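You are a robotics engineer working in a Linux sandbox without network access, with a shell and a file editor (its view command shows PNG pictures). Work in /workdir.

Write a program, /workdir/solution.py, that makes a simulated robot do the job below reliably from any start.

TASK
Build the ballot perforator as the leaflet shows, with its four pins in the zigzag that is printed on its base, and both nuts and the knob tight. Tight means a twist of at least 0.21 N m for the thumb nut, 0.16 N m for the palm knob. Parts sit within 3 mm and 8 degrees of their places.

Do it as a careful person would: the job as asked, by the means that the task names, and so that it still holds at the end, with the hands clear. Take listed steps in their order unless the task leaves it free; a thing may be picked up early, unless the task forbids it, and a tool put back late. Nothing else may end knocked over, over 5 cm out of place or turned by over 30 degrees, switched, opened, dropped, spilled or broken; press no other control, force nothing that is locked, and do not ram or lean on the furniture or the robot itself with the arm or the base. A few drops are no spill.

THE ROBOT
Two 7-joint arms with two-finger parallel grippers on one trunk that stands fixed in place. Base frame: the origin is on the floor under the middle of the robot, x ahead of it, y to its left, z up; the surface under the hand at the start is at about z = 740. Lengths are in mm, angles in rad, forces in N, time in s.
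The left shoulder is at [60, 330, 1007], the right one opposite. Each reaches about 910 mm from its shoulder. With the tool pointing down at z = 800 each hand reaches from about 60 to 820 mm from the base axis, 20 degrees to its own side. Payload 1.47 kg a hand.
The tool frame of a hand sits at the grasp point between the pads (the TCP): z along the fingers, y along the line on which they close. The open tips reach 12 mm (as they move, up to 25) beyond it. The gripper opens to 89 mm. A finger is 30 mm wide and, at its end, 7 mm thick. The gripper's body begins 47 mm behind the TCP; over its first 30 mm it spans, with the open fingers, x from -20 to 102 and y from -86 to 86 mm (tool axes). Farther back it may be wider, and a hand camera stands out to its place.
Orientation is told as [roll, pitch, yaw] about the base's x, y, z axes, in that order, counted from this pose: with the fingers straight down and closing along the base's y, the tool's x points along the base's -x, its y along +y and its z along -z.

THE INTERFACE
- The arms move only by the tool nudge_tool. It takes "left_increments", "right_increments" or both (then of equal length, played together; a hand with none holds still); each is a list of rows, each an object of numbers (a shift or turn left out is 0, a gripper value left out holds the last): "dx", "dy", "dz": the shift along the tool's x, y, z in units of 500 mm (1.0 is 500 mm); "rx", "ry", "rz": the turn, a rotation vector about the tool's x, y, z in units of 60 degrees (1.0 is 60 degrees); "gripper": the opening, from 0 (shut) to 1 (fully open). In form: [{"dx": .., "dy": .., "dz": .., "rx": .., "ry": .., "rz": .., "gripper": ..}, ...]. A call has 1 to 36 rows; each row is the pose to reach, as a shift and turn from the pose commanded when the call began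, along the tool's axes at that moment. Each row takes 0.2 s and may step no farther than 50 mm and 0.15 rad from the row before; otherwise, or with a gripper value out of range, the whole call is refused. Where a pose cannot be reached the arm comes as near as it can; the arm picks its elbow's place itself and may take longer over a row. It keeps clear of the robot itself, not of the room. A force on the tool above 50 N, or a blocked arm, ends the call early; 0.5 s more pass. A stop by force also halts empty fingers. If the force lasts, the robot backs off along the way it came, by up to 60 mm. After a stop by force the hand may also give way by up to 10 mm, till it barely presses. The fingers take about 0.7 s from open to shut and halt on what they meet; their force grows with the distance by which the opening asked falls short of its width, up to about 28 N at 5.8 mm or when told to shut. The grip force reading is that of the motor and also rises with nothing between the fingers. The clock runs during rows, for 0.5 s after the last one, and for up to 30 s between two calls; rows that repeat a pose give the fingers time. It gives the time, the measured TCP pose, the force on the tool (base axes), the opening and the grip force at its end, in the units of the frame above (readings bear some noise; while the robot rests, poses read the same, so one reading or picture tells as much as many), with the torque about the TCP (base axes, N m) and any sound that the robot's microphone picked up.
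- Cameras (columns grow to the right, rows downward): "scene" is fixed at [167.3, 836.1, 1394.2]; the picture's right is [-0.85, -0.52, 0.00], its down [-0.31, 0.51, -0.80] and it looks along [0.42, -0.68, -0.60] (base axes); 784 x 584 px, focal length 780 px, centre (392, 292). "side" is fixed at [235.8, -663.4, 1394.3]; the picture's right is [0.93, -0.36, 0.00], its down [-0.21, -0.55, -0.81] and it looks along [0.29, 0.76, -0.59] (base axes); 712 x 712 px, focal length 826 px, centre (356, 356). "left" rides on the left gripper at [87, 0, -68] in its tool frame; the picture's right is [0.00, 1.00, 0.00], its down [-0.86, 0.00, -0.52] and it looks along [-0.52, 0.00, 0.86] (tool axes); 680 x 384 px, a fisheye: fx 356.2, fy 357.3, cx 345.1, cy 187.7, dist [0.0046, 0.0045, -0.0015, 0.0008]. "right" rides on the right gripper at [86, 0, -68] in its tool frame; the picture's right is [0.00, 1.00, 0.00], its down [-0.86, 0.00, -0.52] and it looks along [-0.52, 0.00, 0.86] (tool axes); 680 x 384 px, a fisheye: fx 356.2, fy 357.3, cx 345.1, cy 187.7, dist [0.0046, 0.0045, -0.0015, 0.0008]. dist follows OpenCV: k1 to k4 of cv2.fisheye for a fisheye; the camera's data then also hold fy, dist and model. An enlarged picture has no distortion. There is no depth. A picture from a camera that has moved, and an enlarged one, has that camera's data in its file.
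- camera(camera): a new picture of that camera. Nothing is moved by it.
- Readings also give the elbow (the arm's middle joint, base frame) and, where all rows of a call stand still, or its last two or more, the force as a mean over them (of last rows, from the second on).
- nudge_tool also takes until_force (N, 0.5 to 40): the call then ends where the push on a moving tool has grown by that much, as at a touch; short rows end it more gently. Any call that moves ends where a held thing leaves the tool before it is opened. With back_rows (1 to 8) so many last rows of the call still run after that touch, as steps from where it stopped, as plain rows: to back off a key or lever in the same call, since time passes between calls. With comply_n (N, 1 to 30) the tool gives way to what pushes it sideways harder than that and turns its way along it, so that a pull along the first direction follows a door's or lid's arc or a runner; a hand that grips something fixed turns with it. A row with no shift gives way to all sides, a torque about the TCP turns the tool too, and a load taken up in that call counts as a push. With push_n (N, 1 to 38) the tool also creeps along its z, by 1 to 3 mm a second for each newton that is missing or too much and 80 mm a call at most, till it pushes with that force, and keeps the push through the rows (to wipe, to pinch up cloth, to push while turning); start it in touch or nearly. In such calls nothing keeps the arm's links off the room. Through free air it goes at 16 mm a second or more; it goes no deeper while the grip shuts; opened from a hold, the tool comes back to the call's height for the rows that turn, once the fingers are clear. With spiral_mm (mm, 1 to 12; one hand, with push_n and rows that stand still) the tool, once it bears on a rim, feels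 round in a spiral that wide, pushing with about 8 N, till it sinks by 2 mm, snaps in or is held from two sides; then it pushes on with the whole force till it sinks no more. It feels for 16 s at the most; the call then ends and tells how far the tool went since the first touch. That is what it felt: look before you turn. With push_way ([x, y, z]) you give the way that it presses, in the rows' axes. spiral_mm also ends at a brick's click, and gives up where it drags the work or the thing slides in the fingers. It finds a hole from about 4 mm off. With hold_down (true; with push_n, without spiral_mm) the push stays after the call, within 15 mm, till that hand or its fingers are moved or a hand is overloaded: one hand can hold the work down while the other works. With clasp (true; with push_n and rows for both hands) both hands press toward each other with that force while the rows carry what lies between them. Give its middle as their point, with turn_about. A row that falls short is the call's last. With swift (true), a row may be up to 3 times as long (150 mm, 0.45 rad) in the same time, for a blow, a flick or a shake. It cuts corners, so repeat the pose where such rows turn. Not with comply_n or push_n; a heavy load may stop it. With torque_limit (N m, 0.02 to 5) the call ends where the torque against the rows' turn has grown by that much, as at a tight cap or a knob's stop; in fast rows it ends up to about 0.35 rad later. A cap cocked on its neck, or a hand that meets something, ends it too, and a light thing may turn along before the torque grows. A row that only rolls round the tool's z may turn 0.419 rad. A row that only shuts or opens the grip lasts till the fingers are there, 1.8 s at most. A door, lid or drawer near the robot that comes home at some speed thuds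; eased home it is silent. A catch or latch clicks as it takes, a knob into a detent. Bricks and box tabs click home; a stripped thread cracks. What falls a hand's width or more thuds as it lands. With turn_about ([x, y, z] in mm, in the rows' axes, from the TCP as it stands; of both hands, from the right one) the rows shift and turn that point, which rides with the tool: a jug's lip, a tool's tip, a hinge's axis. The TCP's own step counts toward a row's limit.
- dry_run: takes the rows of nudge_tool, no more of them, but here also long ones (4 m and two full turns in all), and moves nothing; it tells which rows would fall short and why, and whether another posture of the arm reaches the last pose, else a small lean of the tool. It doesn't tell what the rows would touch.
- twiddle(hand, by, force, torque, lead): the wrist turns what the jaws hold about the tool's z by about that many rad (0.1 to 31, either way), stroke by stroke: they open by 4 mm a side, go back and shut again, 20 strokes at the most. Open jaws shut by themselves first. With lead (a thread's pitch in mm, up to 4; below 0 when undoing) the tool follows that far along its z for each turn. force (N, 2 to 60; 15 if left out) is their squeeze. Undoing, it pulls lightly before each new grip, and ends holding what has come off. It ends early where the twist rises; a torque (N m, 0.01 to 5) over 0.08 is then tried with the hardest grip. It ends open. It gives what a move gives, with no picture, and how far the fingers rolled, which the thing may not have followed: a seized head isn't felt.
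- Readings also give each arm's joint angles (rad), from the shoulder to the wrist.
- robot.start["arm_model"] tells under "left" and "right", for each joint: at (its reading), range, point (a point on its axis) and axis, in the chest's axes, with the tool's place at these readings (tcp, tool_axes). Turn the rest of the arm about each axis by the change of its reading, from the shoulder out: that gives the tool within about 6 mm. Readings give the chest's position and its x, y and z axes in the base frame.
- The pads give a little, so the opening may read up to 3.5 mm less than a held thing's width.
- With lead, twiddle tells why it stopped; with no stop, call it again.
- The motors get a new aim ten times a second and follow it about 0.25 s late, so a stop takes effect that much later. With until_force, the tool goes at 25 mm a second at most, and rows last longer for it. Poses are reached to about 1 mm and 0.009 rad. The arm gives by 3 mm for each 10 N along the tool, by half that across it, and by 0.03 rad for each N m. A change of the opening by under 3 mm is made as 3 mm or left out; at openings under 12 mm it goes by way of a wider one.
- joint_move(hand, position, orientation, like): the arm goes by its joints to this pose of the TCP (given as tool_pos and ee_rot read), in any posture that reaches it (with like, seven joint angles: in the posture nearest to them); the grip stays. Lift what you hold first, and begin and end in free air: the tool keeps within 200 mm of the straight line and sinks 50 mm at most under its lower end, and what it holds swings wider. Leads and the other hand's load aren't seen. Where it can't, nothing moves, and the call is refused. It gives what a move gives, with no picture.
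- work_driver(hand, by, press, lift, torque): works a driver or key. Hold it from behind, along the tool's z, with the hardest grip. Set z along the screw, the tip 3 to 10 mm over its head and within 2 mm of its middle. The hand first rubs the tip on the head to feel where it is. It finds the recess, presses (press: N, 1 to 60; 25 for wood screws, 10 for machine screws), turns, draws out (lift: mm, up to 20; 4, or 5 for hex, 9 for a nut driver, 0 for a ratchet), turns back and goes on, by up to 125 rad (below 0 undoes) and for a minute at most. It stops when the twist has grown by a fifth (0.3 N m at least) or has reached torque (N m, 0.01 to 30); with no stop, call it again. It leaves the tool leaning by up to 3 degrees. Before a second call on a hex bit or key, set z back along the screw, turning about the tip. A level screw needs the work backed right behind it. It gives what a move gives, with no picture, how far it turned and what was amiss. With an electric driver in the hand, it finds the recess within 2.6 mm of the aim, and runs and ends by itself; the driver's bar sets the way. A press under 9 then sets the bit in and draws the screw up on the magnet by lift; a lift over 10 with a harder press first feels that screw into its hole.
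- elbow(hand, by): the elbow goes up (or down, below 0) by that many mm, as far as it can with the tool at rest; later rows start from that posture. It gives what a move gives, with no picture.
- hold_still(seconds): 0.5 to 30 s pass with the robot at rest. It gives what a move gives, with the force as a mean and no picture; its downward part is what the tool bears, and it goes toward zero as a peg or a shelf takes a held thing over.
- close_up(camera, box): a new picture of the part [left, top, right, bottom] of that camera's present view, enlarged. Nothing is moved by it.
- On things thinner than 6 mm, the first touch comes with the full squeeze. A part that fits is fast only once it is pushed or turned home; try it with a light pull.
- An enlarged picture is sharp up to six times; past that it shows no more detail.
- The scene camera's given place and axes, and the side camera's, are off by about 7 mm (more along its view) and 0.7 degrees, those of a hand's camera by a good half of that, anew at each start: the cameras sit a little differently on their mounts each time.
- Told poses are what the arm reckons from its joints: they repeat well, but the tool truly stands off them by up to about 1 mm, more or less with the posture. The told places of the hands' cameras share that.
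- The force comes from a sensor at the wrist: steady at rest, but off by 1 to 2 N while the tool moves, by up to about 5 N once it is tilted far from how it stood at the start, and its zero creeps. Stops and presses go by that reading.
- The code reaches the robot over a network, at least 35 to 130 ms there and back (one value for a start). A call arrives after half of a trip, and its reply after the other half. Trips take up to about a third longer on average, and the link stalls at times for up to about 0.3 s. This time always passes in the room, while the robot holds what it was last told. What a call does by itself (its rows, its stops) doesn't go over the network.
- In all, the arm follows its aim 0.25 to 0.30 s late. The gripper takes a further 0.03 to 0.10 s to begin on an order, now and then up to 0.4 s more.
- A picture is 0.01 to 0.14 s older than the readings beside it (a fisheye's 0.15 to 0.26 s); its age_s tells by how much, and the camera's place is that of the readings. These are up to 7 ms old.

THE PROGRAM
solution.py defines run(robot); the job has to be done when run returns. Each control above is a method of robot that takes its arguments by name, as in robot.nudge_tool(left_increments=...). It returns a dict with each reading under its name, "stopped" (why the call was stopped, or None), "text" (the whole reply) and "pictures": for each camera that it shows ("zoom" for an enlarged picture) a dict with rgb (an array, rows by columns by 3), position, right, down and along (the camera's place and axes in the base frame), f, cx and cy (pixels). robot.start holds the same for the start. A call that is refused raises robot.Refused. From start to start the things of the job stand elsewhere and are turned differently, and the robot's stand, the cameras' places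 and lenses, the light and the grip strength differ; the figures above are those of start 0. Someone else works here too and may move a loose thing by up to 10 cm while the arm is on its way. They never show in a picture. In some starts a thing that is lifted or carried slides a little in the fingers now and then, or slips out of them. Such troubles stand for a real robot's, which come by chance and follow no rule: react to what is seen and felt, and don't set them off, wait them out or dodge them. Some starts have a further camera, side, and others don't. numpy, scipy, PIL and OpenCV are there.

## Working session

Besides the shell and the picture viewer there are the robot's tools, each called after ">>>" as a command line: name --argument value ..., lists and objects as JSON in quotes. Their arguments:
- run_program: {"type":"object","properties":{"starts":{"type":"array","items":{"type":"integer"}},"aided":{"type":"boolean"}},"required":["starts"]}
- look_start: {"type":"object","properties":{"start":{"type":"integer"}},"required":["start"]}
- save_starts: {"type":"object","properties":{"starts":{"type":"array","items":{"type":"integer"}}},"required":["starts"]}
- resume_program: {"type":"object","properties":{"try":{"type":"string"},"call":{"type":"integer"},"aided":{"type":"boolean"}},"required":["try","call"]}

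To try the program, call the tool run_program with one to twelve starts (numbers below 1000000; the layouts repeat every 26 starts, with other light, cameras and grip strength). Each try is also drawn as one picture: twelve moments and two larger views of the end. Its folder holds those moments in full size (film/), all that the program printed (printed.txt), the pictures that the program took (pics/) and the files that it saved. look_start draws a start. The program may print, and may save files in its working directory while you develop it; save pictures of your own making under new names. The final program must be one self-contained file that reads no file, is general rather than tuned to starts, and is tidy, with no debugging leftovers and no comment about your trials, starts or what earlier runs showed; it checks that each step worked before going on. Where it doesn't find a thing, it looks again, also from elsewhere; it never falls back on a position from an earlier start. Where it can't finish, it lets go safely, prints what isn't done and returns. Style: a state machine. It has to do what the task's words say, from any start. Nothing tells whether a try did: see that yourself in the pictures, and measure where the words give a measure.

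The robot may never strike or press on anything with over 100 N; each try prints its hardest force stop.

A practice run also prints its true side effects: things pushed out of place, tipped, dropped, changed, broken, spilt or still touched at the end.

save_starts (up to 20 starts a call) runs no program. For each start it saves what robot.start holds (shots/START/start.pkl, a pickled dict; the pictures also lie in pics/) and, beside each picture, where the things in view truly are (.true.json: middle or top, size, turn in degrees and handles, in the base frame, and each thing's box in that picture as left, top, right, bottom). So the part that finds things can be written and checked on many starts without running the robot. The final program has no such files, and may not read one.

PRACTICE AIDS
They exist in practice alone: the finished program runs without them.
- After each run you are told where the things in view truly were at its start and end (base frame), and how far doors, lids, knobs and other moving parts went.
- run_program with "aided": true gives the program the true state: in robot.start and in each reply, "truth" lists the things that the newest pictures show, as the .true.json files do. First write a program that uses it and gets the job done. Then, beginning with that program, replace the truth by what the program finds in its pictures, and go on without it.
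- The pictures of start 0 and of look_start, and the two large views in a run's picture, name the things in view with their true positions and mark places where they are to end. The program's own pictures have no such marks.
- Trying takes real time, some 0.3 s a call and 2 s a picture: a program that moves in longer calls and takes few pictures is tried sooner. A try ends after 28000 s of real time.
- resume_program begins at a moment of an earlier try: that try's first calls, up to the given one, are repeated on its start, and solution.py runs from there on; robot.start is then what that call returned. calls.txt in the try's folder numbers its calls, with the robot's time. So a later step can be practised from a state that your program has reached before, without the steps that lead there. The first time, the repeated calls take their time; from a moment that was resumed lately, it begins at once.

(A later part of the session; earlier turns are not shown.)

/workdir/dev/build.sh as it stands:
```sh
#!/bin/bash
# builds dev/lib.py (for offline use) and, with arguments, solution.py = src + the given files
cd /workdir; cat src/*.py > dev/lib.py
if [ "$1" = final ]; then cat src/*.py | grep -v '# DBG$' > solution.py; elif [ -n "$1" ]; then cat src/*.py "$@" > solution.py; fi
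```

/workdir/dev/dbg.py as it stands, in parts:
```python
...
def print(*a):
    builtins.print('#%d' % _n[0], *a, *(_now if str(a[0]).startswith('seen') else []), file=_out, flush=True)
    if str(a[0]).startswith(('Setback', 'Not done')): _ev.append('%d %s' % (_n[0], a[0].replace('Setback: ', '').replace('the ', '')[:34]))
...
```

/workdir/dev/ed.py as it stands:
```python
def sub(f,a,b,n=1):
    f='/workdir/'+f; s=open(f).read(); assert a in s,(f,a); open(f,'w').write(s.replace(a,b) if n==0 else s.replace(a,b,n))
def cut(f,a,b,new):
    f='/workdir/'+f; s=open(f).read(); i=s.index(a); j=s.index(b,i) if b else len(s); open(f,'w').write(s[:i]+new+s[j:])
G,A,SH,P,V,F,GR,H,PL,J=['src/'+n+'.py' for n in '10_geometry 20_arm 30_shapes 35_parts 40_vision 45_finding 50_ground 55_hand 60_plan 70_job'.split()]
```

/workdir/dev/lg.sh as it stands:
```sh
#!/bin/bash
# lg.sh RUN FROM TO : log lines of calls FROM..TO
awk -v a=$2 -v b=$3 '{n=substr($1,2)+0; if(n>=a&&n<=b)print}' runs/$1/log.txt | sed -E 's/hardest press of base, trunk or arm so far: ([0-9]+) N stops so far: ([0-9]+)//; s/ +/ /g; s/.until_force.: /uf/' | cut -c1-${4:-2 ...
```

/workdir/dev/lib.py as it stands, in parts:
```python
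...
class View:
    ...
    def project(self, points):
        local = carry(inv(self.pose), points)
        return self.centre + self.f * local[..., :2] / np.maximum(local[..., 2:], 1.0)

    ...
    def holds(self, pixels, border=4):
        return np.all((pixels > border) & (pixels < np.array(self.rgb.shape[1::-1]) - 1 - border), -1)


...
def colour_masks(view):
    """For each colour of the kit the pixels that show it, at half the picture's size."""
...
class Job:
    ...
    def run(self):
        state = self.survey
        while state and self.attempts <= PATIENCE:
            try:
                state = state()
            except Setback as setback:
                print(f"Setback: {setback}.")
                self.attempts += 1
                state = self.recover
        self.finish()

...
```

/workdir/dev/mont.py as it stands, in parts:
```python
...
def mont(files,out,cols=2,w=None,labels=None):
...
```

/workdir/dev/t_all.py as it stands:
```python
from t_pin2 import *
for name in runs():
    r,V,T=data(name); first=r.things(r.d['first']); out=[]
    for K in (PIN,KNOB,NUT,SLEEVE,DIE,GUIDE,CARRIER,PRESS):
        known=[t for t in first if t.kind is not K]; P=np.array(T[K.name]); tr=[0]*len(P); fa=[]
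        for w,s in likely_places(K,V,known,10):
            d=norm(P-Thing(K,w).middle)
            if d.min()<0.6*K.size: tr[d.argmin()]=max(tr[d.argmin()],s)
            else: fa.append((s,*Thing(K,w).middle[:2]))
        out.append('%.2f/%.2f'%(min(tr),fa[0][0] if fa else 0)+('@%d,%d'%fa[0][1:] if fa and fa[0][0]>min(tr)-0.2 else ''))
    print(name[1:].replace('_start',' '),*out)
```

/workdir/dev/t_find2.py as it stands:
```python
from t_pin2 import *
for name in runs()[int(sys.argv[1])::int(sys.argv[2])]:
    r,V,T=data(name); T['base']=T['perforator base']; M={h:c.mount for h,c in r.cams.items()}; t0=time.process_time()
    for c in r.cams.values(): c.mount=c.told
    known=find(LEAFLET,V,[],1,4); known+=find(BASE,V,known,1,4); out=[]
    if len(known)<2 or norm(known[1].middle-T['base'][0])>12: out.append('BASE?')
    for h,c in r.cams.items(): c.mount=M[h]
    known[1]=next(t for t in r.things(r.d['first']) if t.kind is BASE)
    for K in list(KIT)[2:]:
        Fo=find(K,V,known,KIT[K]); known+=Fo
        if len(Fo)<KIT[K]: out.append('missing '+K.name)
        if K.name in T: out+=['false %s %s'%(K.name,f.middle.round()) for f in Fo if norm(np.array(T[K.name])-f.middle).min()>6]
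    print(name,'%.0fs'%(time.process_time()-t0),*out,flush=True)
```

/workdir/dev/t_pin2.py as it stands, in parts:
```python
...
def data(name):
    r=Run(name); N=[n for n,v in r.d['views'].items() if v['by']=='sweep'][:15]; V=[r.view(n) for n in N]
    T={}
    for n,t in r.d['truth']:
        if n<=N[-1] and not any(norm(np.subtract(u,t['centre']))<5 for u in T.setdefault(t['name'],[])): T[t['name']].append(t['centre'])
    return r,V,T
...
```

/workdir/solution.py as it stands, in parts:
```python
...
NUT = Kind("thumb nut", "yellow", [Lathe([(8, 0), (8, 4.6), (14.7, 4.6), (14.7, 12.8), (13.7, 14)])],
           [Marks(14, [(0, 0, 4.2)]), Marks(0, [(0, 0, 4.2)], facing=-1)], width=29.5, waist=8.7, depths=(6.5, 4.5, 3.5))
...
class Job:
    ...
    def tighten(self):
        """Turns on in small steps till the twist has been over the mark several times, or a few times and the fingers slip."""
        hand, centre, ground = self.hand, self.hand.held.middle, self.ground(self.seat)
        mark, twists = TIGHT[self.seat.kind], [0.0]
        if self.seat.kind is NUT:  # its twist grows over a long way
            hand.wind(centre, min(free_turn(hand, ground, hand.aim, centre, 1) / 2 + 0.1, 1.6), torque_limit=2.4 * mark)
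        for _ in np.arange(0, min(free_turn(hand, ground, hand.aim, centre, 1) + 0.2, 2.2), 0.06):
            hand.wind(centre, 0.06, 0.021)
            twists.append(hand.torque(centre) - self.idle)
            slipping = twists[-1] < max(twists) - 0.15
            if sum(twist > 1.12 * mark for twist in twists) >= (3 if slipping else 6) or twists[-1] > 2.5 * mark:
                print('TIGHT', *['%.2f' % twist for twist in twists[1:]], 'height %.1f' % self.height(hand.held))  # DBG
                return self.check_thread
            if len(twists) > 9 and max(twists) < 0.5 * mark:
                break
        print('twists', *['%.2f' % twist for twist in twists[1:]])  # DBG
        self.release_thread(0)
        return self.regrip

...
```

```bash
cd /workdir; for d in runs/027*; do echo $d $(grep -m1 -E "hold_|nudge.* w [0-9.]+ (1[5-9]|2[0-9])" $d/log.txt | sed -E 's/.* w [0-9.]+ //' | cut -c1-5); grep TIGHT $d/log.txt | awk '{printf "   %s n=%d ..",$1,NF-4; for(i=(NF-9>2?NF-9:3);i<=NF;i++) printf " %s",$i; print ""}'; done; dev/build.sh dev/dbg.py && python -c "import ast;ast.parse(open('solution.py').read());print('ok')"
```

```text
runs/027_start15 28.0
   #599 n=13 .. 0.00 0.16 0.29 0.35 0.28 0.23 0.25 0.20 height -3.1
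   #629 n=18 .. 0.27 0.22 0.23 0.25 0.25 0.24 0.22 0.24 height -0.1
   #668 n=27 .. 0.14 0.04 0.03 -0.09 0.16 0.37 0.23 0.17 height -0.7
   #754 n=6 .. 0.20 0.22 0.25 0.30 0.33 0.55 height 0.0
runs/027_start16 27.9
   #665 n=6 .. 0.35 0.40 0.41 0.43 0.39 0.31 height -2.5
   #683 n=6 .. 0.24 0.26 0.37 0.36 0.26 0.29 height -2.6
   #705 n=10 .. 0.12 0.07 0.24 0.39 0.35 0.32 0.30 0.24 height -2.0
   #812 n=6 .. 0.20 0.24 0.27 0.30 0.30 0.64 height 0.9
runs/027_start17 28.1
   #617 n=7 .. 0.32 0.36 0.27 0.28 0.23 0.22 0.21 height -4.0
   #644 n=13 .. 0.22 0.23 0.25 0.33 0.31 0.22 0.27 0.24 height -0.0
   #661 n=5 .. 0.35 0.34 0.28 0.24 0.14 height -0.8
   #768 n=6 .. 0.18 0.22 0.27 0.29 0.26 0.72 height 2.0
runs/027_start18 28.0
runs/027_start19 28.0
   #558 n=7 .. 0.22 0.36 0.30 0.28 0.25 0.22 0.17 height -4.0
   #577 n=7 .. 0.29 0.30 0.33 0.31 0.27 0.23 0.17 height -1.0
   #601 n=12 .. 0.10 0.06 0.01 0.15 0.35 0.30 0.26 0.23 height -2.4
   #704 n=5 .. 0.19 0.25 0.29 0.28 0.48 height 2.0
runs/027_start23 27.8
   #600 n=13 .. 0.14 0.07 0.09 0.17 0.32 0.39 0.37 0.29 height -4.1
   #626 n=14 .. 0.13 0.25 0.32 0.28 0.25 0.22 0.17 0.14 height 0.8
   #661 n=23 .. 0.07 0.08 -0.08 0.09 0.25 0.36 0.25 0.26 height -1.1
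   #774 n=6 .. 0.21 0.23 0.29 0.29 0.29 0.54 height -0.2
runs/027_start24 27.1
   #603 n=7 .. 0.26 0.36 0.35 0.26 0.23 0.21 0.17 height -2.1
   #621 n=6 .. 0.30 0.33 0.30 0.30 0.27 0.28 height 0.6
   #650 n=17 .. 0.16 0.08 0.06 0.07 0.27 0.36 0.28 0.19 height -1.7
   #887 n=5 .. 0.23 0.25 0.29 0.30 0.60 height 1.8
runs/027_start25 28.1
   #513 n=14 .. 0.22 0.27 0.30 0.33 0.24 0.25 0.21 0.15 height -1.1
   #537 n=10 .. 0.20 0.27 0.23 0.26 0.27 0.29 0.30 0.26 height -0.5
   #564 n=15 .. -0.09 0.20 0.26 0.23 0.24 0.21 0.19 0.10 height -0.7
   #676 n=11 .. 0.28 0.21 0.16 0.28 0.17 0.19 0.21 0.18 height -1.5
ok
```

```bash
cd /workdir; dev/lg.sh 027_start25 640 680 200 | sed -E "s/\{[^}]*\}//" | grep -v " fit "; echo; dev/lg.sh 027_start23 760 776 200 | sed -E "s/\{[^}]*\}//"| grep -v " fit "; grep -n "def wind" -A24 src/55_hand.py; grep -n "def torque" -A8 src/55_hand.py
```

```text
#640 l nudge 29 p 575.4 179.1 864.8 F 1.1 0.7 -0.3 T -0.13 0.17 0.04 j7 2.011 w 47.4 0.1
#641 seen 0.78 [-0.14 0.26 3.46] late 828/1 nut 834/0 nut 835/0 knob 846/1
#642 l nudge 1  p 575.4 177.9 867.1 F 0.8 0.2 -0.5 w 47.4 0.1
#643 l nudge 1 p 575.5 177.9 867.4 F 0.4 1.5 0.6 w 37.8 27.8
#643 screw
#644 l nudge 29  p 575.4 178.1 866.0 F -1.0 2.2 1.9 T -0.47 -0.18 0.06 j7 -2.0 w 37.8 27.9
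#644 twist 0.01 angle 4.2 height 3.3
#645 l nudge 1 p 575.1 177.9 864.8 F 0.8 0.3 -0.6 w 47.4 0.1
#645 regrip
#647 l nudge 29 p 575.8 178.4 864.6 F 1.0 0.1 -0.6 T -0.05 0.14 0.05 j7 2.011 w 47.4 0.0
#648 seen 0.77 [-0.09 0.26 2.7 ] late 828/1 nut 834/0 nut 835/0 knob 846/1
#649 l nudge 1  p 574.6 178.2 865.9 F 0.9 0.3 -0.6 w 47.4 0.1
#650 l nudge 1 p 575.1 178.5 865.9 F 2.3 -0.3 -0.5 w 37.8 27.8
#650 screw
#651 l nudge 29  p 575.4 178.0 863.6 F 1.3 0.1 1.7 T -0.43 -0.02 0.08 j7 -2.004 w 37.8 28.3
#651 twist 0.03 angle 4.2 height 0.9
#652 l nudge 1 p 574.7 178.2 861.8 F 1.0 0.4 -0.6 w 46.7 0.1
#652 regrip
#654 l nudge 29 p 575.5 177.6 862.0 F 0.9 0.6 -0.7 T -0.11 0.12 0.05 j7 2.009 w 46.7 0.0
#655 seen 0.77 [-0.42 -0.03 2.04] late 828/1 nut 834/0 nut 835/0 knob 845/1
#656 l nudge 2  p 574.9 178.8 865.5 F 1.0 0.3 -0.7 w 46.7 0.0
#657 l nudge 1 p 575.2 178.5 865.8 F 1.9 1.3 -0.6 w 37.8 27.9
#657 screw
#658 l nudge 29  p 575.5 178.2 863.0 F 1.0 1.2 1.3 T -0.35 0.01 0.05 j7 -1.997 w 37.1 28.0
#658 twist 0.01 angle 4.2 height 0.3
#659 l nudge 1 p 575.6 177.9 861.6 F 0.6 0.5 -0.7 w 46.7 0.0
#659 regrip
#661 l nudge 29 p 576.1 178.4 861.8 F 0.8 0.1 -1.0 T -0.05 0.1 0.05 j7 2.007 w 46.7 0.1
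#662 seen 0.76 [-0.64 0.11 1.02] late 828/1 nut 834/0 nut 835/0 knob 845/1
#663 l nudge 1  p 575.9 178.8 864.1 F 0.9 0.4 -0.6 w 46.7 0.2
#664 l nudge 1 p 575.5 178.9 864.3 F 1.4 0.3 -0.9 w 37.8 28.1
#664 screw
#665 l nudge 29  p 575.5 178.2 861.5 F 2.5 1.0 -0.1 T -0.17 0.07 -0.11 j7 -1.445 w 37.8 27.3 stopped in row 27 (left hand): the torque grew by the amount asked; the
#665 twist -0.15 angle 4.2 height -1.2
#665 tighten
#666 l nudge 3 p 575.6 178.4 861.5 F 1.0 -0.4 -0.8 T -0.26 0.1 0.18 j7 -1.496 w 37.8 27.6
#667 l nudge 3 p 575.6 178.5 861.6 F 0.2 2.1 -0.7 T -0.11 0.06 0.17 j7 -1.552 w 37.1 27.2
#668 l nudge 3 p 575.7 178.6 861.7 F 0.3 1.8 -0.9 T -0.32 -0.03 0.19 j7 -1.604 w 37.1 28.1
#669 l nudge 3 p 575.6 178.7 861.9 F -2.0 1.4 0.0 T -0.35 -0.27 0.32 j7 -1.669 w 37.1 27.7
#670 l nudge 3 p 575.5 178.8 861.9 F 1.9 3.2 -0.9 T -0.26 -0.23 0.25 j7 -1.728 w 37.8 27.7
#671 l nudge 3 p 575.5 178.6 861.9 F 1.0 3.8 -0.7 T -0.35 -0.25 0.2 j7 -1.773 w 37.8 28.1
#672 l nudge 3 p 575.5 178.5 861.6 F -0.2 1.9 -1.0 T -0.34 -0.18 0.32 j7 -1.838 w 37.8 28.4
#673 l nudge 3 p 575.6 178.2 861.1 F 0.0 0.7 -1.1 T -0.4 -0.26 0.21 j7 -1.894 w 37.8 28.1
#674 l nudge 3 p 575.6 178.2 861.1 F -1.6 1.8 -1.1 T -0.38 -0.26 0.23 j7 -1.944 w 37.8 27.2
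#675 l nudge 3 p 575.6 178.2 861.1 F -1.2 2.4 -0.8 T -0.39 -0.25 0.25 j7 -2.005 w 37.1 28.0
#676 l nudge 3 p 575.6 178.3 861.2 F -0.8 0.2 -0.7 T -0.47 0.01 0.22 j7 -2.065 w 37.8 27.9
#676 TIGHT 0.14 0.13 0.15 0.28 0.21 0.16 0.28 0.17 0.19 0.21 0.18 height -1.5
#676 check_thread
#677 l nudge 1 p 575.2 177.9 861.6 F 0.9 0.5 -1.0 w 47.4 0.1
#678 l nudge 2 p 575.0 177.6 901.4 F 0.7 0.4 -0.6 w 46.7 0.1
#678 done
#678 Fitted: palm knob.
#678 choose
#678 finish
#678 empty_hand
#679 l nudge 1 p 574.9 178.4 921.3 F 0.6 0.5 -0.6 w 47.4 0.0
#680 l joint p 269.7 529.5 1059.4 F 0.6 0.5 -0.9 w 47.4 0.0
#680 The perforator is built, with both nuts and the knob tight.

#760 l nudge 1 p 629.1 193.8 865.0 F 0.7 -0.6 0.2 w 37.6 28.0
#760 screw
#761 l nudge 29  p 629.0 194.3 864.0 F 0.4 2.6 4.1 T 0.03 0.11 0.01 j7 -1.988 w 37.6 28.0
#761 twist 0.03 angle 4.2 height 1.3
#762 l nudge 1 p 628.9 194.3 863.9 F 0.5 -0.3 0.1 w 46.7 0.2
#762 regrip
#764 l nudge 29 p 628.6 193.8 862.2 F 0.4 -0.6 -0.2 T 0.08 0.06 -0.02 j7 1.932 w 46.7 0.0
#765 seen 0.79 [0.12 0.34 1.52] late 828/0 nut 834/0 nut 835/0 knob 844/0
#766 l nudge 1  p 629.2 194.0 863.2 F 0.7 -0.5 -0.1 w 46.7 0.1
#767 l nudge 1 p 629.0 193.8 863.6 F -0.5 -0.2 2.2 w 37.6 27.9
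#767 screw
#768 l nudge 29  p 629.2 194.4 862.5 F 1.2 0.5 0.6 T 0.03 0.07 -0.2 j7 -1.724 w 37.6 27.7 stopped in row 29 (left hand): the torque grew by the amount asked; the co
#768 twist -0.18 angle 4.2 height -0.2
#768 tighten
#769 l nudge 3 p 629.3 194.4 862.5 F 0.6 -0.5 -0.1 T 0.06 0.07 0.19 j7 -1.768 w 37.6 27.1
#770 l nudge 3 p 629.3 194.4 862.5 F 0.6 -0.3 -0.1 T 0.04 0.07 0.21 j7 -1.824 w 37.6 28.1
#771 l nudge 3 p 629.3 194.4 862.5 F 0.5 -0.6 0.0 T 0.05 0.08 0.27 j7 -1.881 w 37.6 28.0
#772 l nudge 3 p 629.3 194.4 862.4 F 0.2 -0.5 0.0 T 0.06 0.05 0.27 j7 -1.932 w 37.6 28.1
#773 l nudge 3 p 629.3 194.4 862.4 F 0.3 -0.7 -0.2 T 0.04 0.04 0.27 j7 -1.993 w 37.6 28.1
#774 l nudge 3 p 629.9 195.1 862.5 F 1.3 -0.7 -0.2 T 0.03 0.07 0.52 j7 -2.039 w 37.2 27.9
#774 TIGHT 0.21 0.23 0.29 0.29 0.29 0.54 height -0.2
#774 check_thread
#775 l nudge 1 p 629.4 193.7 862.3 F 0.4 -0.4 -0.4 w 46.7 0.1
#776 l nudge 2 p 629.3 194.5 903.3 F 0.8 -0.4 0.0 w 46.7 0.0
#776 done
#776 Fitted: palm knob.
#776 choose
#776 finish
#776 empty_hand
153:    def wind(self, centre, angle, pace=0.145, rest=0, **options):
154-        """Turns the hand clockwise, seen from above, about the upright through a point; tells whether it was stopped."""
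155-        local = inv(self.aim)
156-        stopped = self.glide(np.r_[0, 0, 0, -angle * local[:3, 2]], int(abs(angle) / pace) + 1, rest,
157-                             turn_about=carry(local, centre).tolist(), **options)
158-        self.aim = self.pose if stopped else spin(Z, -angle, centre) @ self.aim
159-        return bool(stopped)
160-
161-    def torque(self, centre):
162-        """The torque on the hand about the upright through a point."""
163-        return (self.reading("torque") + np.cross(place(self.pose) - centre, self.force) / 1000)[2]
164-
165-    def clear(self, ground, tools, margin):
166-        load = carry(self.load.pose, self.load.kind.skin) if self.load else np.zeros((0, 3))
167-        return ground.clears_hand(tools, self.opening, load, margin)
168-
169-    def aloft(self, ground, tool, joints):
170-        """The nearest pose over a tool pose from which the arm may swing freely, and its posture."""
171-        inward = unit((self.arm.shoulder - place(tool)) * (1, 1, 0))
172-        shifts = grid((0, 40, 80, 130, 200), np.arange(0, 241, 20))
173-        tools = pose(shifts @ np.array([inward, Z])) @ tool
174-        postures, costs = self.arm.postures(tools, joints, 0.5)
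175-        costs = costs + norm(shifts * (1.5, 1)) / 40 + 50 * ~self.clear(ground, tools, 25)
176-        costs = costs + 20 * ~self.clear(Ground([]), raised(tools, TABLE - self.SKY), 1)
177-        for k in np.argsort(costs)[:np.isfinite(costs).sum()]:
161:    def torque(self, centre):
162-        """The torque on the hand about the upright through a point."""
163-        return (self.reading("torque") + np.cross(place(self.pose) - centre, self.force) / 1000)[2]
164-
165-    def clear(self, ground, tools, margin):
166-        load = carry(self.load.pose, self.load.kind.skin) if self.load else np.zeros((0, 3))
167-        return ground.clears_hand(tools, self.opening, load, margin)
168-
169-    def aloft(self, ground, tool, joints):
```

```bash
cd /workdir/dev; cat > e1.py <<'E'
from ed import *
sub(J,'''            slipping = twists[-1] < max(twists) - 0.15
            if sum(twist > 1.12 * mark for twist in twists) >= (3 if slipping else 6) or twists[-1] > 2.5 * mark:
''','''            slipping = twists[-1] < max(twists) - 0.15
            needed = (6 if self.seat.kind is NUT else 20) / (1 + slipping)
            if sum(twist > 1.12 * mark for twist in twists) >= needed or twists[-1] > 2.5 * mark:
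''')
sub(J,'"""Turns on in small steps till the twist has been over the mark several times, or a few times and the fingers slip."""','"""Turns on in small steps till the twist is far over the mark or has often been over it; less often once the fingers slip."""')
E
python e1.py; cd ..; dev/build.sh; dev/build.sh dev/dbg.py && python -c "import ast;ast.parse(open('solution.py').read());print('ok')"
```

```text
ok
```

>>> run_program --starts '[18,28,32,37,51,43,29,36]' --aided true

```text
start 18: the program ran to its end; ended at 1944 s after 950 calls; force stops 0; side effects: none; picture: runs/028_start18/film.png
truly, at the start (base frame, mm): perforator base middle [496.0, 134.0, 792.0], turned 101.0 degrees; die plate middle [600.0, 381.0, 756.0], turned 86.0 degrees; guide plate middle [677.0, 461.0, 752.0], turned -79.0 degrees; pin plate middle [476.0, -111.0, 751.0], turned -51.0 degrees; press plate middle [769.0, -208.0, 750.0], turned 97.0 degrees; marking pin middle [771.0, 498.0, 745.0], turned -53.0 degrees; marking pin middle [781.0, 275.0, 745.0], turned 12.0 degrees; marking pin middle [358.0, 213.0, 745.0], turned 44.0 degrees; marking pin middle [725.0, -77.0, 745.0], turned 8.0 degrees; buffer sleeve middle [771.0, 355.0, 750.0], turned -35.0 degrees; buffer sleeve middle [786.0, 424.0, 750.0], turned 79.0 degrees; thumb nut middle [608.0, -273.0, 747.0], turned 85.0 degrees; thumb nut middle [675.0, 135.0, 747.0], turned -95.0 degrees; palm knob middle [650.0, 40.0, 756.0], turned 74.0 degrees; plate rest middle [595.0, -95.0, 746.0], turned -90.0 degrees; plate rest middle [613.0, 328.0, 746.0], turned -85.0 degrees
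truly, at the end (base frame, mm): perforator base middle [496.0, 134.0, 792.0], turned 101.0 degrees; die plate middle [497.0, 135.0, 764.0], turned 101.0 degrees; guide plate middle [496.0, 135.0, 773.0], turned -80.0 degrees; pin plate middle [497.0, 134.0, 802.0], turned -79.0 degrees; press plate middle [496.0, 134.0, 828.0], turned 100.0 degrees; marking pin middle [512.0, 126.0, 795.0], turned -47.0 degrees; marking pin middle [505.0, 169.0, 795.0], turned -33.0 degrees; marking pin middle [489.0, 100.0, 795.0], turned 81.0 degrees; marking pin middle [481.0, 143.0, 795.0], turned 86.0 degrees; buffer sleeve middle [486.0, 195.0, 788.0], turned -39.0 degrees; buffer sleeve middle [508.0, 73.0, 788.0], turned -61.0 degrees; thumb nut middle [508.0, 73.0, 835.0], turned -145.0 degrees; thumb nut middle [485.0, 195.0, 835.0], turned -101.0 degrees; palm knob middle [496.0, 134.0, 844.0], turned -111.0 degrees
filled 13 real 3188 cpu 375 events 2

start 28: the program ran to its end; ended at 1839 s after 921 calls; force stops 0; side effects: none; picture: runs/028_start28/film.png
truly, at the start (base frame, mm): perforator base middle [645.0, 140.0, 792.0], turned -90.0 degrees; die plate middle [536.0, 399.0, 750.0], turned -106.0 degrees; guide plate middle [674.0, 402.0, 757.0], turned -90.0 degrees; pin plate middle [509.0, -62.0, 756.0], turned -105.0 degrees; press plate middle [612.0, -80.0, 762.0], turned -87.0 degrees; marking pin middle [440.0, 167.0, 745.0], turned 27.0 degrees; marking pin middle [545.0, 221.0, 745.0], turned 118.0 degrees; marking pin middle [725.0, 286.0, 745.0], turned 166.0 degrees; marking pin middle [791.0, 300.0, 745.0], turned 88.0 degrees; buffer sleeve middle [609.0, 266.0, 750.0], turned -50.0 degrees; buffer sleeve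 middle [818.0, 455.0, 750.0], turned -18.0 degrees; thumb nut middle [657.0, -241.0, 747.0], turned -172.0 degrees; thumb nut middle [749.0, -305.0, 747.0], turned -117.0 degrees; palm knob middle [687.0, -153.0, 756.0], turned 67.0 degrees; plate rest middle [567.0, -82.0, 746.0], turned -87.0 degrees; plate rest middle [629.0, 402.0, 746.0], turned -90.0 degrees
truly, at the end (base frame, mm): perforator base middle [645.0, 140.0, 792.0], turned -90.0 degrees; die plate middle [645.0, 140.0, 764.0], turned -90.0 degrees; guide plate middle [645.0, 139.0, 773.0], turned -90.0 degrees; pin plate middle [645.0, 140.0, 802.0], turned -90.0 degrees; press plate middle [644.0, 139.0, 828.0], turned -90.0 degrees; marking pin middle [631.0, 151.0, 795.0], turned 91.0 degrees; marking pin middle [660.0, 129.0, 795.0], turned 67.0 degrees; marking pin middle [632.0, 107.0, 795.0], turned 112.0 degrees; marking pin middle [660.0, 173.0, 795.0], turned 130.0 degrees; buffer sleeve middle [645.0, 202.0, 788.0], turned -65.0 degrees; buffer sleeve middle [645.0, 78.0, 788.0], turned -73.0 degrees; thumb nut middle [645.0, 78.0, 835.0], turned -85.0 degrees; thumb nut middle [645.0, 202.0, 834.0], turned -92.0 degrees; palm knob middle [644.0, 139.0, 844.0], turned -53.0 degrees
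filled 13 real 2947 cpu 283 events 2

start 32: the program ran to its end; ended at 1422 s after 733 calls; force stops 0; side effects: none; picture: runs/028_start32/film.png
truly, at the start (base frame, mm): perforator base middle [419.0, 132.0, 792.0], turned -15.0 degrees; die plate middle [476.0, 472.0, 751.0], turned -45.0 degrees; guide plate middle [668.0, 327.0, 754.0], turned -121.0 degrees; pin plate middle [422.0, -151.0, 744.0], turned -31.0 degrees; press plate middle [617.0, -87.0, 759.0], turned 100.0 degrees; marking pin middle [622.0, 83.0, 745.0], turned 172.0 degrees; marking pin middle [682.0, -227.0, 745.0], turned 116.0 degrees; marking pin middle [794.0, 470.0, 745.0], turned -123.0 degrees; marking pin middle [666.0, 140.0, 745.0], turned 7.0 degrees; buffer sleeve middle [569.0, 123.0, 750.0], turned 179.0 degrees; buffer sleeve middle [459.0, 241.0, 750.0], turned -3.0 degrees; thumb nut middle [830.0, -224.0, 747.0], turned -94.0 degrees; thumb nut middle [582.0, 212.0, 747.0], turned -58.0 degrees; palm knob middle [706.0, -42.0, 756.0], turned 23.0 degrees; plate rest middle [560.0, -92.0, 746.0], turned -117.0 degrees; plate rest middle [595.0, 375.0, 746.0], turned -90.0 degrees
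truly, at the end (base frame, mm): perforator base middle [419.0, 132.0, 792.0], turned -15.0 degrees; die plate middle [419.0, 131.0, 764.0], turned 165.0 degrees; guide plate middle [418.0, 132.0, 773.0], turned 165.0 degrees; pin plate middle [419.0, 132.0, 802.0], turned -15.0 degrees; press plate middle [419.0, 131.0, 828.0], turned 165.0 degrees; marking pin middle [447.0, 110.0, 795.0], turned 156.0 degrees; marking pin middle [433.0, 142.0, 795.0], turned -121.0 degrees; marking pin middle [390.0, 154.0, 795.0], turned -22.0 degrees; marking pin middle [404.0, 121.0, 795.0], turned 165.0 degrees; buffer sleeve middle [478.0, 116.0, 788.0], turned 164.0 degrees; buffer sleeve middle [360.0, 148.0, 788.0], turned -3.0 degrees; thumb nut middle [359.0, 148.0, 835.0], turned -10.0 degrees; thumb nut middle [479.0, 116.0, 835.0], turned 175.0 degrees; palm knob middle [419.0, 131.0, 844.0], turned -157.0 degrees
filled 13 real 2505 cpu 150 events 0

start 37: the program ran to its end; ended at 2174 s after 1052 calls; force stops 0; side effects: none; picture: runs/028_start37/film.png
truly, at the start (base frame, mm): perforator base middle [495.0, 205.0, 792.0], turned -85.0 degrees; die plate middle [610.0, 568.0, 756.0], turned 46.0 degrees; guide plate middle [535.0, 408.0, 752.0], turned -14.0 degrees; pin plate middle [725.0, -214.0, 744.0], turned -16.0 degrees; press plate middle [461.0, 6.0, 750.0], turned -12.0 degrees; marking pin middle [653.0, 96.0, 745.0], turned 66.0 degrees; marking pin middle [603.0, 250.0, 745.0], turned -2.0 degrees; marking pin middle [591.0, 131.0, 745.0], turned 27.0 degrees; marking pin middle [755.0, 465.0, 745.0], turned 121.0 degrees; buffer sleeve middle [668.0, 212.0, 750.0], turned 62.0 degrees; buffer sleeve middle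 [749.0, 406.0, 750.0], turned 15.0 degrees; thumb nut middle [703.0, -13.0, 747.0], turned 59.0 degrees; thumb nut middle [811.0, -58.0, 747.0], turned -29.0 degrees; palm knob middle [779.0, 46.0, 756.0], turned -68.0 degrees; plate rest middle [588.0, -28.0, 746.0], turned -93.0 degrees; plate rest middle [592.0, 497.0, 746.0], turned -127.0 degrees
truly, at the end (base frame, mm): perforator base middle [495.0, 205.0, 792.0], turned -85.0 degrees; die plate middle [495.0, 205.0, 764.0], turned -85.0 degrees; guide plate middle [496.0, 205.0, 773.0], turned -85.0 degrees; pin plate middle [495.0, 204.0, 802.0], turned 95.0 degrees; press plate middle [495.0, 205.0, 828.0], turned 95.0 degrees; marking pin middle [506.0, 239.0, 795.0], turned -54.0 degrees; marking pin middle [510.0, 195.0, 795.0], turned -44.0 degrees; marking pin middle [484.0, 171.0, 795.0], turned -146.0 degrees; marking pin middle [481.0, 215.0, 795.0], turned -50.0 degrees; buffer sleeve middle [490.0, 266.0, 788.0], turned 62.0 degrees; buffer sleeve middle [501.0, 143.0, 788.0], turned -24.0 degrees; thumb nut middle [501.0, 143.0, 835.0], turned -67.0 degrees; thumb nut middle [489.0, 266.0, 834.0], turned -88.0 degrees; palm knob middle [495.0, 205.0, 844.0], turned 102.0 degrees
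filled 13 real 3688 cpu 461 events 2

start 51: the program ran to its end; ended at 1507 s after 766 calls; force stops 0; side effects: none; picture: runs/028_start51/film.png
truly, at the start (base frame, mm): perforator base middle [575.0, 178.0, 792.0], turned 176.0 degrees; die plate middle [623.0, 344.0, 755.0], turned -125.0 degrees; guide plate middle [648.0, 521.0, 752.0], turned 65.0 degrees; pin plate middle [675.0, -248.0, 744.0], turned 151.0 degrees; press plate middle [553.0, -56.0, 760.0], turned -13.0 degrees; marking pin middle [544.0, 79.0, 745.0], turned -10.0 degrees; marking pin middle [421.0, 175.0, 745.0], turned -146.0 degrees; marking pin middle [634.0, 49.0, 745.0], turned 86.0 degrees; marking pin middle [742.0, 354.0, 745.0], turned -104.0 degrees; buffer sleeve middle [596.0, 92.0, 750.0], turned 170.0 degrees; buffer sleeve middle [790.0, 286.0, 750.0], turned -177.0 degrees; thumb nut middle [798.0, -149.0, 747.0], turned -177.0 degrees; thumb nut middle [741.0, 305.0, 747.0], turned -98.0 degrees; palm knob middle [762.0, -90.0, 756.0], turned -137.0 degrees; plate rest middle [595.0, -95.0, 746.0], turned -90.0 degrees; plate rest middle [586.0, 378.0, 746.0], turned -62.0 degrees
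truly, at the end (base frame, mm): perforator base middle [575.0, 178.0, 792.0], turned 176.0 degrees; die plate middle [575.0, 178.0, 764.0], turned 176.0 degrees; guide plate middle [575.0, 178.0, 773.0], turned -4.0 degrees; pin plate middle [575.0, 178.0, 802.0], turned 176.0 degrees; press plate middle [576.0, 178.0, 828.0], turned -4.0 degrees; marking pin middle [543.0, 194.0, 795.0], turned 5.0 degrees; marking pin middle [562.0, 165.0, 795.0], turned -153.0 degrees; marking pin middle [587.0, 191.0, 795.0], turned -4.0 degrees; marking pin middle [607.0, 162.0, 795.0], turned 178.0 degrees; buffer sleeve middle [637.0, 174.0, 788.0], turned 161.0 degrees; buffer sleeve middle [513.0, 182.0, 788.0], turned 85.0 degrees; thumb nut middle [513.0, 182.0, 834.0], turned -70.0 degrees; thumb nut middle [637.0, 174.0, 835.0], turned 34.0 degrees; palm knob middle [576.0, 178.0, 844.0], turned 129.0 degrees
filled 13 real 2573 cpu 205 events 2

start 43: the program ran to its end; ended at 1474 s after 722 calls; force stops 0; side effects: none; picture: runs/028_start43/film.png
truly, at the start (base frame, mm): perforator base middle [595.0, 140.0, 792.0], turned -90.0 degrees; die plate middle [468.0, 449.0, 744.0], turned -100.0 degrees; guide plate middle [662.0, 341.0, 757.0], turned -99.0 degrees; pin plate middle [501.0, -50.0, 753.0], turned 54.0 degrees; press plate middle [689.0, -221.0, 757.0], turned 107.0 degrees; marking pin middle [624.0, 470.0, 745.0], turned -170.0 degrees; marking pin middle [507.0, 74.0, 745.0], turned -63.0 degrees; marking pin middle [784.0, -208.0, 745.0], turned 12.0 degrees; marking pin middle [672.0, 60.0, 745.0], turned 159.0 degrees; buffer sleeve middle [481.0, 161.0, 750.0], turned 43.0 degrees; buffer sleeve middle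 [683.0, 220.0, 750.0], turned -156.0 degrees; thumb nut middle [779.0, -97.0, 747.0], turned -15.0 degrees; thumb nut middle [352.0, -93.0, 747.0], turned -32.0 degrees; palm knob middle [885.0, -210.0, 756.0], turned -87.0 degrees; plate rest middle [618.0, 348.0, 746.0], turned -99.0 degrees; pin block middle [730.0, 140.0, 755.0], turned -90.0 degrees
truly, at the end (base frame, mm): perforator base middle [595.0, 140.0, 792.0], turned -90.0 degrees; die plate middle [595.0, 140.0, 764.0], turned -90.0 degrees; guide plate middle [595.0, 140.0, 773.0], turned -90.0 degrees; pin plate middle [595.0, 140.0, 802.0], turned 90.0 degrees; press plate middle [595.0, 141.0, 828.0], turned 90.0 degrees; marking pin middle [581.0, 107.0, 795.0], turned 119.0 degrees; marking pin middle [581.0, 151.0, 795.0], turned 75.0 degrees; marking pin middle [609.0, 173.0, 795.0], turned 81.0 degrees; marking pin middle [609.0, 129.0, 795.0], turned 168.0 degrees; buffer sleeve middle [595.0, 201.0, 788.0], turned 58.0 degrees; buffer sleeve middle [595.0, 78.0, 788.0], turned -156.0 degrees; thumb nut middle [595.0, 78.0, 835.0], turned 149.0 degrees; thumb nut middle [595.0, 202.0, 835.0], turned 138.0 degrees; palm knob middle [595.0, 141.0, 844.0], turned -132.0 degrees
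filled 13 real 2433 cpu 183 events 0

start 29: the program ran to its end; ended at 2068 s after 989 calls; force stops 0; side effects: none; picture: runs/028_start29/film.png
truly, at the start (base frame, mm): perforator base middle [603.0, 166.0, 792.0], turned -88.0 degrees; die plate middle [484.0, 334.0, 744.0], turned 87.0 degrees; guide plate middle [640.0, 375.0, 757.0], turned -90.0 degrees; pin plate middle [445.0, -72.0, 751.0], turned -153.0 degrees; press plate middle [596.0, -36.0, 761.0], turned 82.0 degrees; marking pin middle [705.0, -12.0, 745.0], turned 13.0 degrees; marking pin middle [429.0, 75.0, 745.0], turned 104.0 degrees; marking pin middle [510.0, 226.0, 745.0], turned -108.0 degrees; marking pin middle [830.0, -66.0, 745.0], turned 54.0 degrees; buffer sleeve middle [612.0, 482.0, 750.0], turned -133.0 degrees; buffer sleeve middle [737.0, 329.0, 750.0], turned -50.0 degrees; thumb nut middle [722.0, -113.0, 747.0], turned -126.0 degrees; thumb nut middle [838.0, -167.0, 747.0], turned -153.0 degrees; palm knob middle [532.0, -242.0, 756.0], turned 47.0 degrees; plate rest middle [570.0, -83.0, 746.0], turned -85.0 degrees; plate rest middle [595.0, 375.0, 746.0], turned -90.0 degrees
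truly, at the end (base frame, mm): perforator base middle [603.0, 166.0, 792.0], turned -88.0 degrees; die plate middle [603.0, 166.0, 764.0], turned 92.0 degrees; guide plate middle [603.0, 166.0, 773.0], turned -88.0 degrees; pin plate middle [603.0, 165.0, 802.0], turned -88.0 degrees; press plate middle [603.0, 165.0, 828.0], turned 92.0 degrees; marking pin middle [590.0, 132.0, 795.0], turned 80.0 degrees; marking pin middle [588.0, 176.0, 795.0], turned 96.0 degrees; marking pin middle [617.0, 155.0, 795.0], turned 74.0 degrees; marking pin middle [616.0, 199.0, 795.0], turned 27.0 degrees; buffer sleeve middle [605.0, 104.0, 788.0], turned -163.0 degrees; buffer sleeve middle [601.0, 227.0, 788.0], turned -49.0 degrees; thumb nut middle [605.0, 104.0, 835.0], turned 75.0 degrees; thumb nut middle [601.0, 228.0, 834.0], turned 51.0 degrees; palm knob middle [603.0, 166.0, 844.0], turned 155.0 degrees
filled 13 real 3137 cpu 305 events 3

start 36: the program ran to its end; ended at 2014 s after 1011 calls; force stops 0; side effects: none; picture: runs/028_start36/film.png
truly, at the start (base frame, mm): perforator base middle [645.0, 190.0, 792.0], turned -90.0 degrees; die plate middle [597.0, 428.0, 747.0], turned 31.0 degrees; guide plate middle [827.0, 478.0, 745.0], turned 112.0 degrees; pin plate middle [540.0, 26.0, 752.0], turned 2.0 degrees; press plate middle [511.0, 187.0, 750.0], turned -135.0 degrees; marking pin middle [803.0, 332.0, 745.0], turned 116.0 degrees; marking pin middle [726.0, 275.0, 745.0], turned -117.0 degrees; marking pin middle [675.0, 53.0, 745.0], turned -54.0 degrees; marking pin middle [725.0, 114.0, 745.0], turned -150.0 degrees; buffer sleeve middle [750.0, 331.0, 750.0], turned -107.0 degrees; buffer sleeve middle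 [726.0, 225.0, 750.0], turned -48.0 degrees; thumb nut middle [769.0, -41.0, 747.0], turned -29.0 degrees; thumb nut middle [644.0, -203.0, 747.0], turned -119.0 degrees; palm knob middle [777.0, -181.0, 756.0], turned 76.0 degrees; plate rest middle [603.0, 462.0, 746.0], turned -58.0 degrees; plate rest middle [616.0, -60.0, 746.0], turned -93.0 degrees
truly, at the end (base frame, mm): perforator base middle [645.0, 190.0, 792.0], turned -90.0 degrees; die plate middle [645.0, 191.0, 764.0], turned 90.0 degrees; guide plate middle [646.0, 190.0, 773.0], turned 90.0 degrees; pin plate middle [645.0, 191.0, 802.0], turned 90.0 degrees; press plate middle [645.0, 191.0, 828.0], turned -90.0 degrees; marking pin middle [632.0, 157.0, 795.0], turned 107.0 degrees; marking pin middle [659.0, 179.0, 795.0], turned 93.0 degrees; marking pin middle [631.0, 201.0, 795.0], turned -15.0 degrees; marking pin middle [659.0, 223.0, 795.0], turned 98.0 degrees; buffer sleeve middle [645.0, 128.0, 788.0], turned -139.0 degrees; buffer sleeve middle [645.0, 252.0, 788.0], turned -32.0 degrees; thumb nut middle [645.0, 252.0, 834.0], turned -70.0 degrees; thumb nut middle [645.0, 128.0, 835.0], turned -85.0 degrees; palm knob middle [645.0, 191.0, 844.0], turned -29.0 degrees
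filled 13 real 3173 cpu 392 events 1
```

```bash
cd /workdir; cp -r src src_028; for d in runs/028*; do echo "== $(basename $d)"; grep -E "Setback|MISSING|HUNT|SHOVE|TOUCH|Traceback|Not done|passed its limit|thud|crack|press_home" $d/log.txt | sed -E 's/ +/ /g; s/Setback: //; s/the //g; s/ F .*(passed its limit|thud).*/ \1/; s/([0-9]{2})\.[0-9]*/\1/g' | cut -c1-80 | tr '\n' ';'; echo; grep TIGHT $d/log.txt | awk '{m=0; for(i=3;i<NF-1;i++) if($i>m) m=$i; printf " [n=%d max %s last %s]",NF-4,m,$(NF-2)}'; echo " relays $(grep -c set_down $d/log.txt)"; done
```

```text
== 028_start18
#132 l joint p 576 110 933 thud;#133 buffer sleeve has slipped.;#182 HUNT buffer sleeve 0.77 [551 169 750] tilt 90;#194 l nudge 4 p 748 418 923 thud;#195 buffer sleeve has slipped.;#245 HUNT buffer sleeve 0.84 [853 461 748] tilt 0;#284 HUNT buffer sleeve 0.77 [550 169 749] tilt 91;#284 SHOVE buffer sleeve [550 169 749] 12 [-5.22 74 0. ];#338 HUNT buffer sleeve 0.79 [540 235 749] tilt 90;#350 HUNT buffer sleeve 0.79 [540 235 749] tilt 90;#350 SHOVE buffer sleeve [540 235 749] 3.1502244999485742 [-42 62 0. ];#407 HUNT buffer sleeve 0.79 [506 285 749] tilt 90;#606 HUNT press plate 0.77 [ 769 -207 750] tilt 0;
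 [n=15 max 0.28 last 0.11] [n=32 max 0.38 last 0.19] [n=12 max 0.38 last 0.21] [n=6 max 0.60 last 0.60] relays 1
== 028_start28
#68 HUNT thumb nut 0.36 [993 370 769] tilt 125;#68 MISSING ['thumb nut'];#80 die plate has slipped.;#125 HUNT die plate 0.82 [535 400 750] tilt 5;#125 MISSING ['thumb nut'];#147 MISSING ['thumb nut'];#178 MISSING ['thumb nut'];#204 MISSING ['thumb nut'];#230 MISSING ['thumb nut'];#270 MISSING ['thumb nut'];#306 MISSING ['thumb nut'];#338 MISSING ['thumb nut'];#353 MISSING ['thumb nut'];#390 MISSING ['thumb nut'];#407 MISSING ['thumb nut'];#422 marking pin has slipped.;#474 HUNT thumb nut 0.78 [ 749 -304 746] tilt 1;#487 HUNT marking pin 0.69 [465 75 744] tilt 83;
 [n=13 max 0.37 last 0.18] [n=7 max 0.38 last 0.31] [n=17 max 0.36 last 0.18] [n=6 max 0.62 last 0.62] relays 5
== 028_start29
#286 HUNT marking pin 0.67 [830 -66 745] tilt 83;#286 SHOVE marking pin [830 -66 745] 7.604459172947912 [-52 -71 0. ];#344 HUNT marking pin 0.64 [759 -28 745] tilt 83;#374 HUNT marking pin 0.68 [449 79 745] tilt 83;#418 press plate has slipped.;#464 HUNT press plate 0.80 [599 -37 761] tilt 6;#758 palm knob has slipped.;#809 HUNT palm knob 0.66 [ 563 -190 757] tilt 61;#823 l nudge 4 p 545 -181 923 thud;#824 palm knob has slipped.;#874 HUNT palm knob 0.71 [ 671 -194 757] tilt 61;
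 [n=6 max 0.40 last 0.23] [n=10 max 0.33 last 0.17] [n=11 max 0.40 last 0.11] [n=6 max 0.69 last 0.69] relays 4
== 028_start32

 [n=9 max 0.26 last 0.06] [n=13 max 0.28 last 0.10] [n=11 max 0.37 last 0.20] [n=6 max 0.48 last 0.48] relays 1
== 028_start36
#65 HUNT die plate 0.86 [596 428 747] tilt 3;#65 SHOVE die plate [596 428 747] 2.078175720890967 [-86 -51 0. ];#122 HUNT die plate 0.77 [526 387 744] tilt 0;#160 HUNT guide plate 0.82 [827 478 745] tilt 0;#160 SHOVE guide plate [827 478 745] 4.067990698704716 [-92 -36 0. ];#215 HUNT guide plate 0.87 [735 440 745] tilt 0;#263 buffer sleeve is not where it was.;#313 HUNT buffer sleeve 0.86 [651 339 750] tilt 0;#509 HUNT marking pin 0.72 [451 21 745] tilt 83;#573 HUNT marking pin 0.70 [449 20 744] tilt 83;
 [n=16 max 0.38 last 0.28] [n=11 max 0.29 last 0.10] [n=20 max 0.33 last 0.13] [n=5 max 0.56 last 0.56] relays 6
== 028_start37
#165 buffer sleeve is not where it was.;#214 HUNT buffer sleeve 0.84 [653 284 750] tilt 0;#276 pin plate has slipped.;#327 HUNT pin plate 0.89 [420 185 743] tilt 0;#339 HUNT pin plate 0.89 [420 185 743] tilt 0;#339 SHOVE pin plate [420 185 743] 3.39258776519397 [-3.5 34 0. ];#393 HUNT pin plate 0.87 [417 206 744 ] tilt 0;#399 HUNT pin plate 0.87 [417 206 744] tilt 0;#399 SHOVE pin plate [417 206 744] 3.091903604581746 [-3.34 34 0. ];#454 HUNT pin plate 0.88 [415 227 744 ] tilt 0;#460 HUNT pin plate 0.87 [415 227 744] tilt 0;#460 SHOVE pin plate [415 227 744] 3.249578534180351 [-8.93 99 0. ];#512 HUNT pin plate 0.86 [409 313 744] tilt 0;
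 [n=13 max 0.34 last 0.15] [n=37 max 0.31 last 0.25] [n=14 max 0.31 last 0.11] [n=6 max 0.58 last 0.58] relays 2
== 028_start43
#274 HUNT marking pin 0.63 [ 783 -207 744] tilt 84;#306 HUNT marking pin 0.72 [449 60 745 ] tilt 83;
 [n=8 max 0.29 last 0.07] [n=14 max 0.34 last 0.34] [n=19 max 0.39 last 0.22] [n=6 max 0.53 last 0.53] relays 3
== 028_start51
#88 guide plate has slipped.;#139 HUNT guide plate 0.81 [562 299 755] tilt 2;#157 guide plate has slipped.;#169 press_home;
 [n=7 max 0.27 last 0.11] [n=32 max 0.32 last 0.25] [n=4 max 0.34 last 0.11] [n=5 max 0.48 last 0.48] relays 2
```

```bash
cd /workdir/dev; cat > t_18.py <<'E'
from t_pin2 import *
r,V,T=data('028_start28'); P=np.array([749,-305,750.]); L=[]
for v in V:
    p=v.project(P)
    if v.holds(p,30):
        x,y=p.astype(int); L.append(cv2.resize(v.rgb[y-30:y+30,x-30:x+30,::-1],(300,300))); m=colour_masks(v); print(v.rgb[y,x-10],v.rgb[y,x+10],v.rgb[y,x+28],v.camera.table_hue)
        L.append(cv2.resize(np.dstack([m['yellow'],m['lit'],m['wood']]).astype(np.float32)[y//2-15:y//2+15,x//2-15:x//2+15]*255,(300,300)).astype(np.uint8))
mont(L,'/workdir/v/a.png',4,250,['']*20)
E
python t_18.py
```

```text
[247 201  89] [239 198  92] [220 193 163] [ 0.13 -0.17]
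[250 234 208] [255 239 226] [234 209 179] [ 0.13 -0.17]
```

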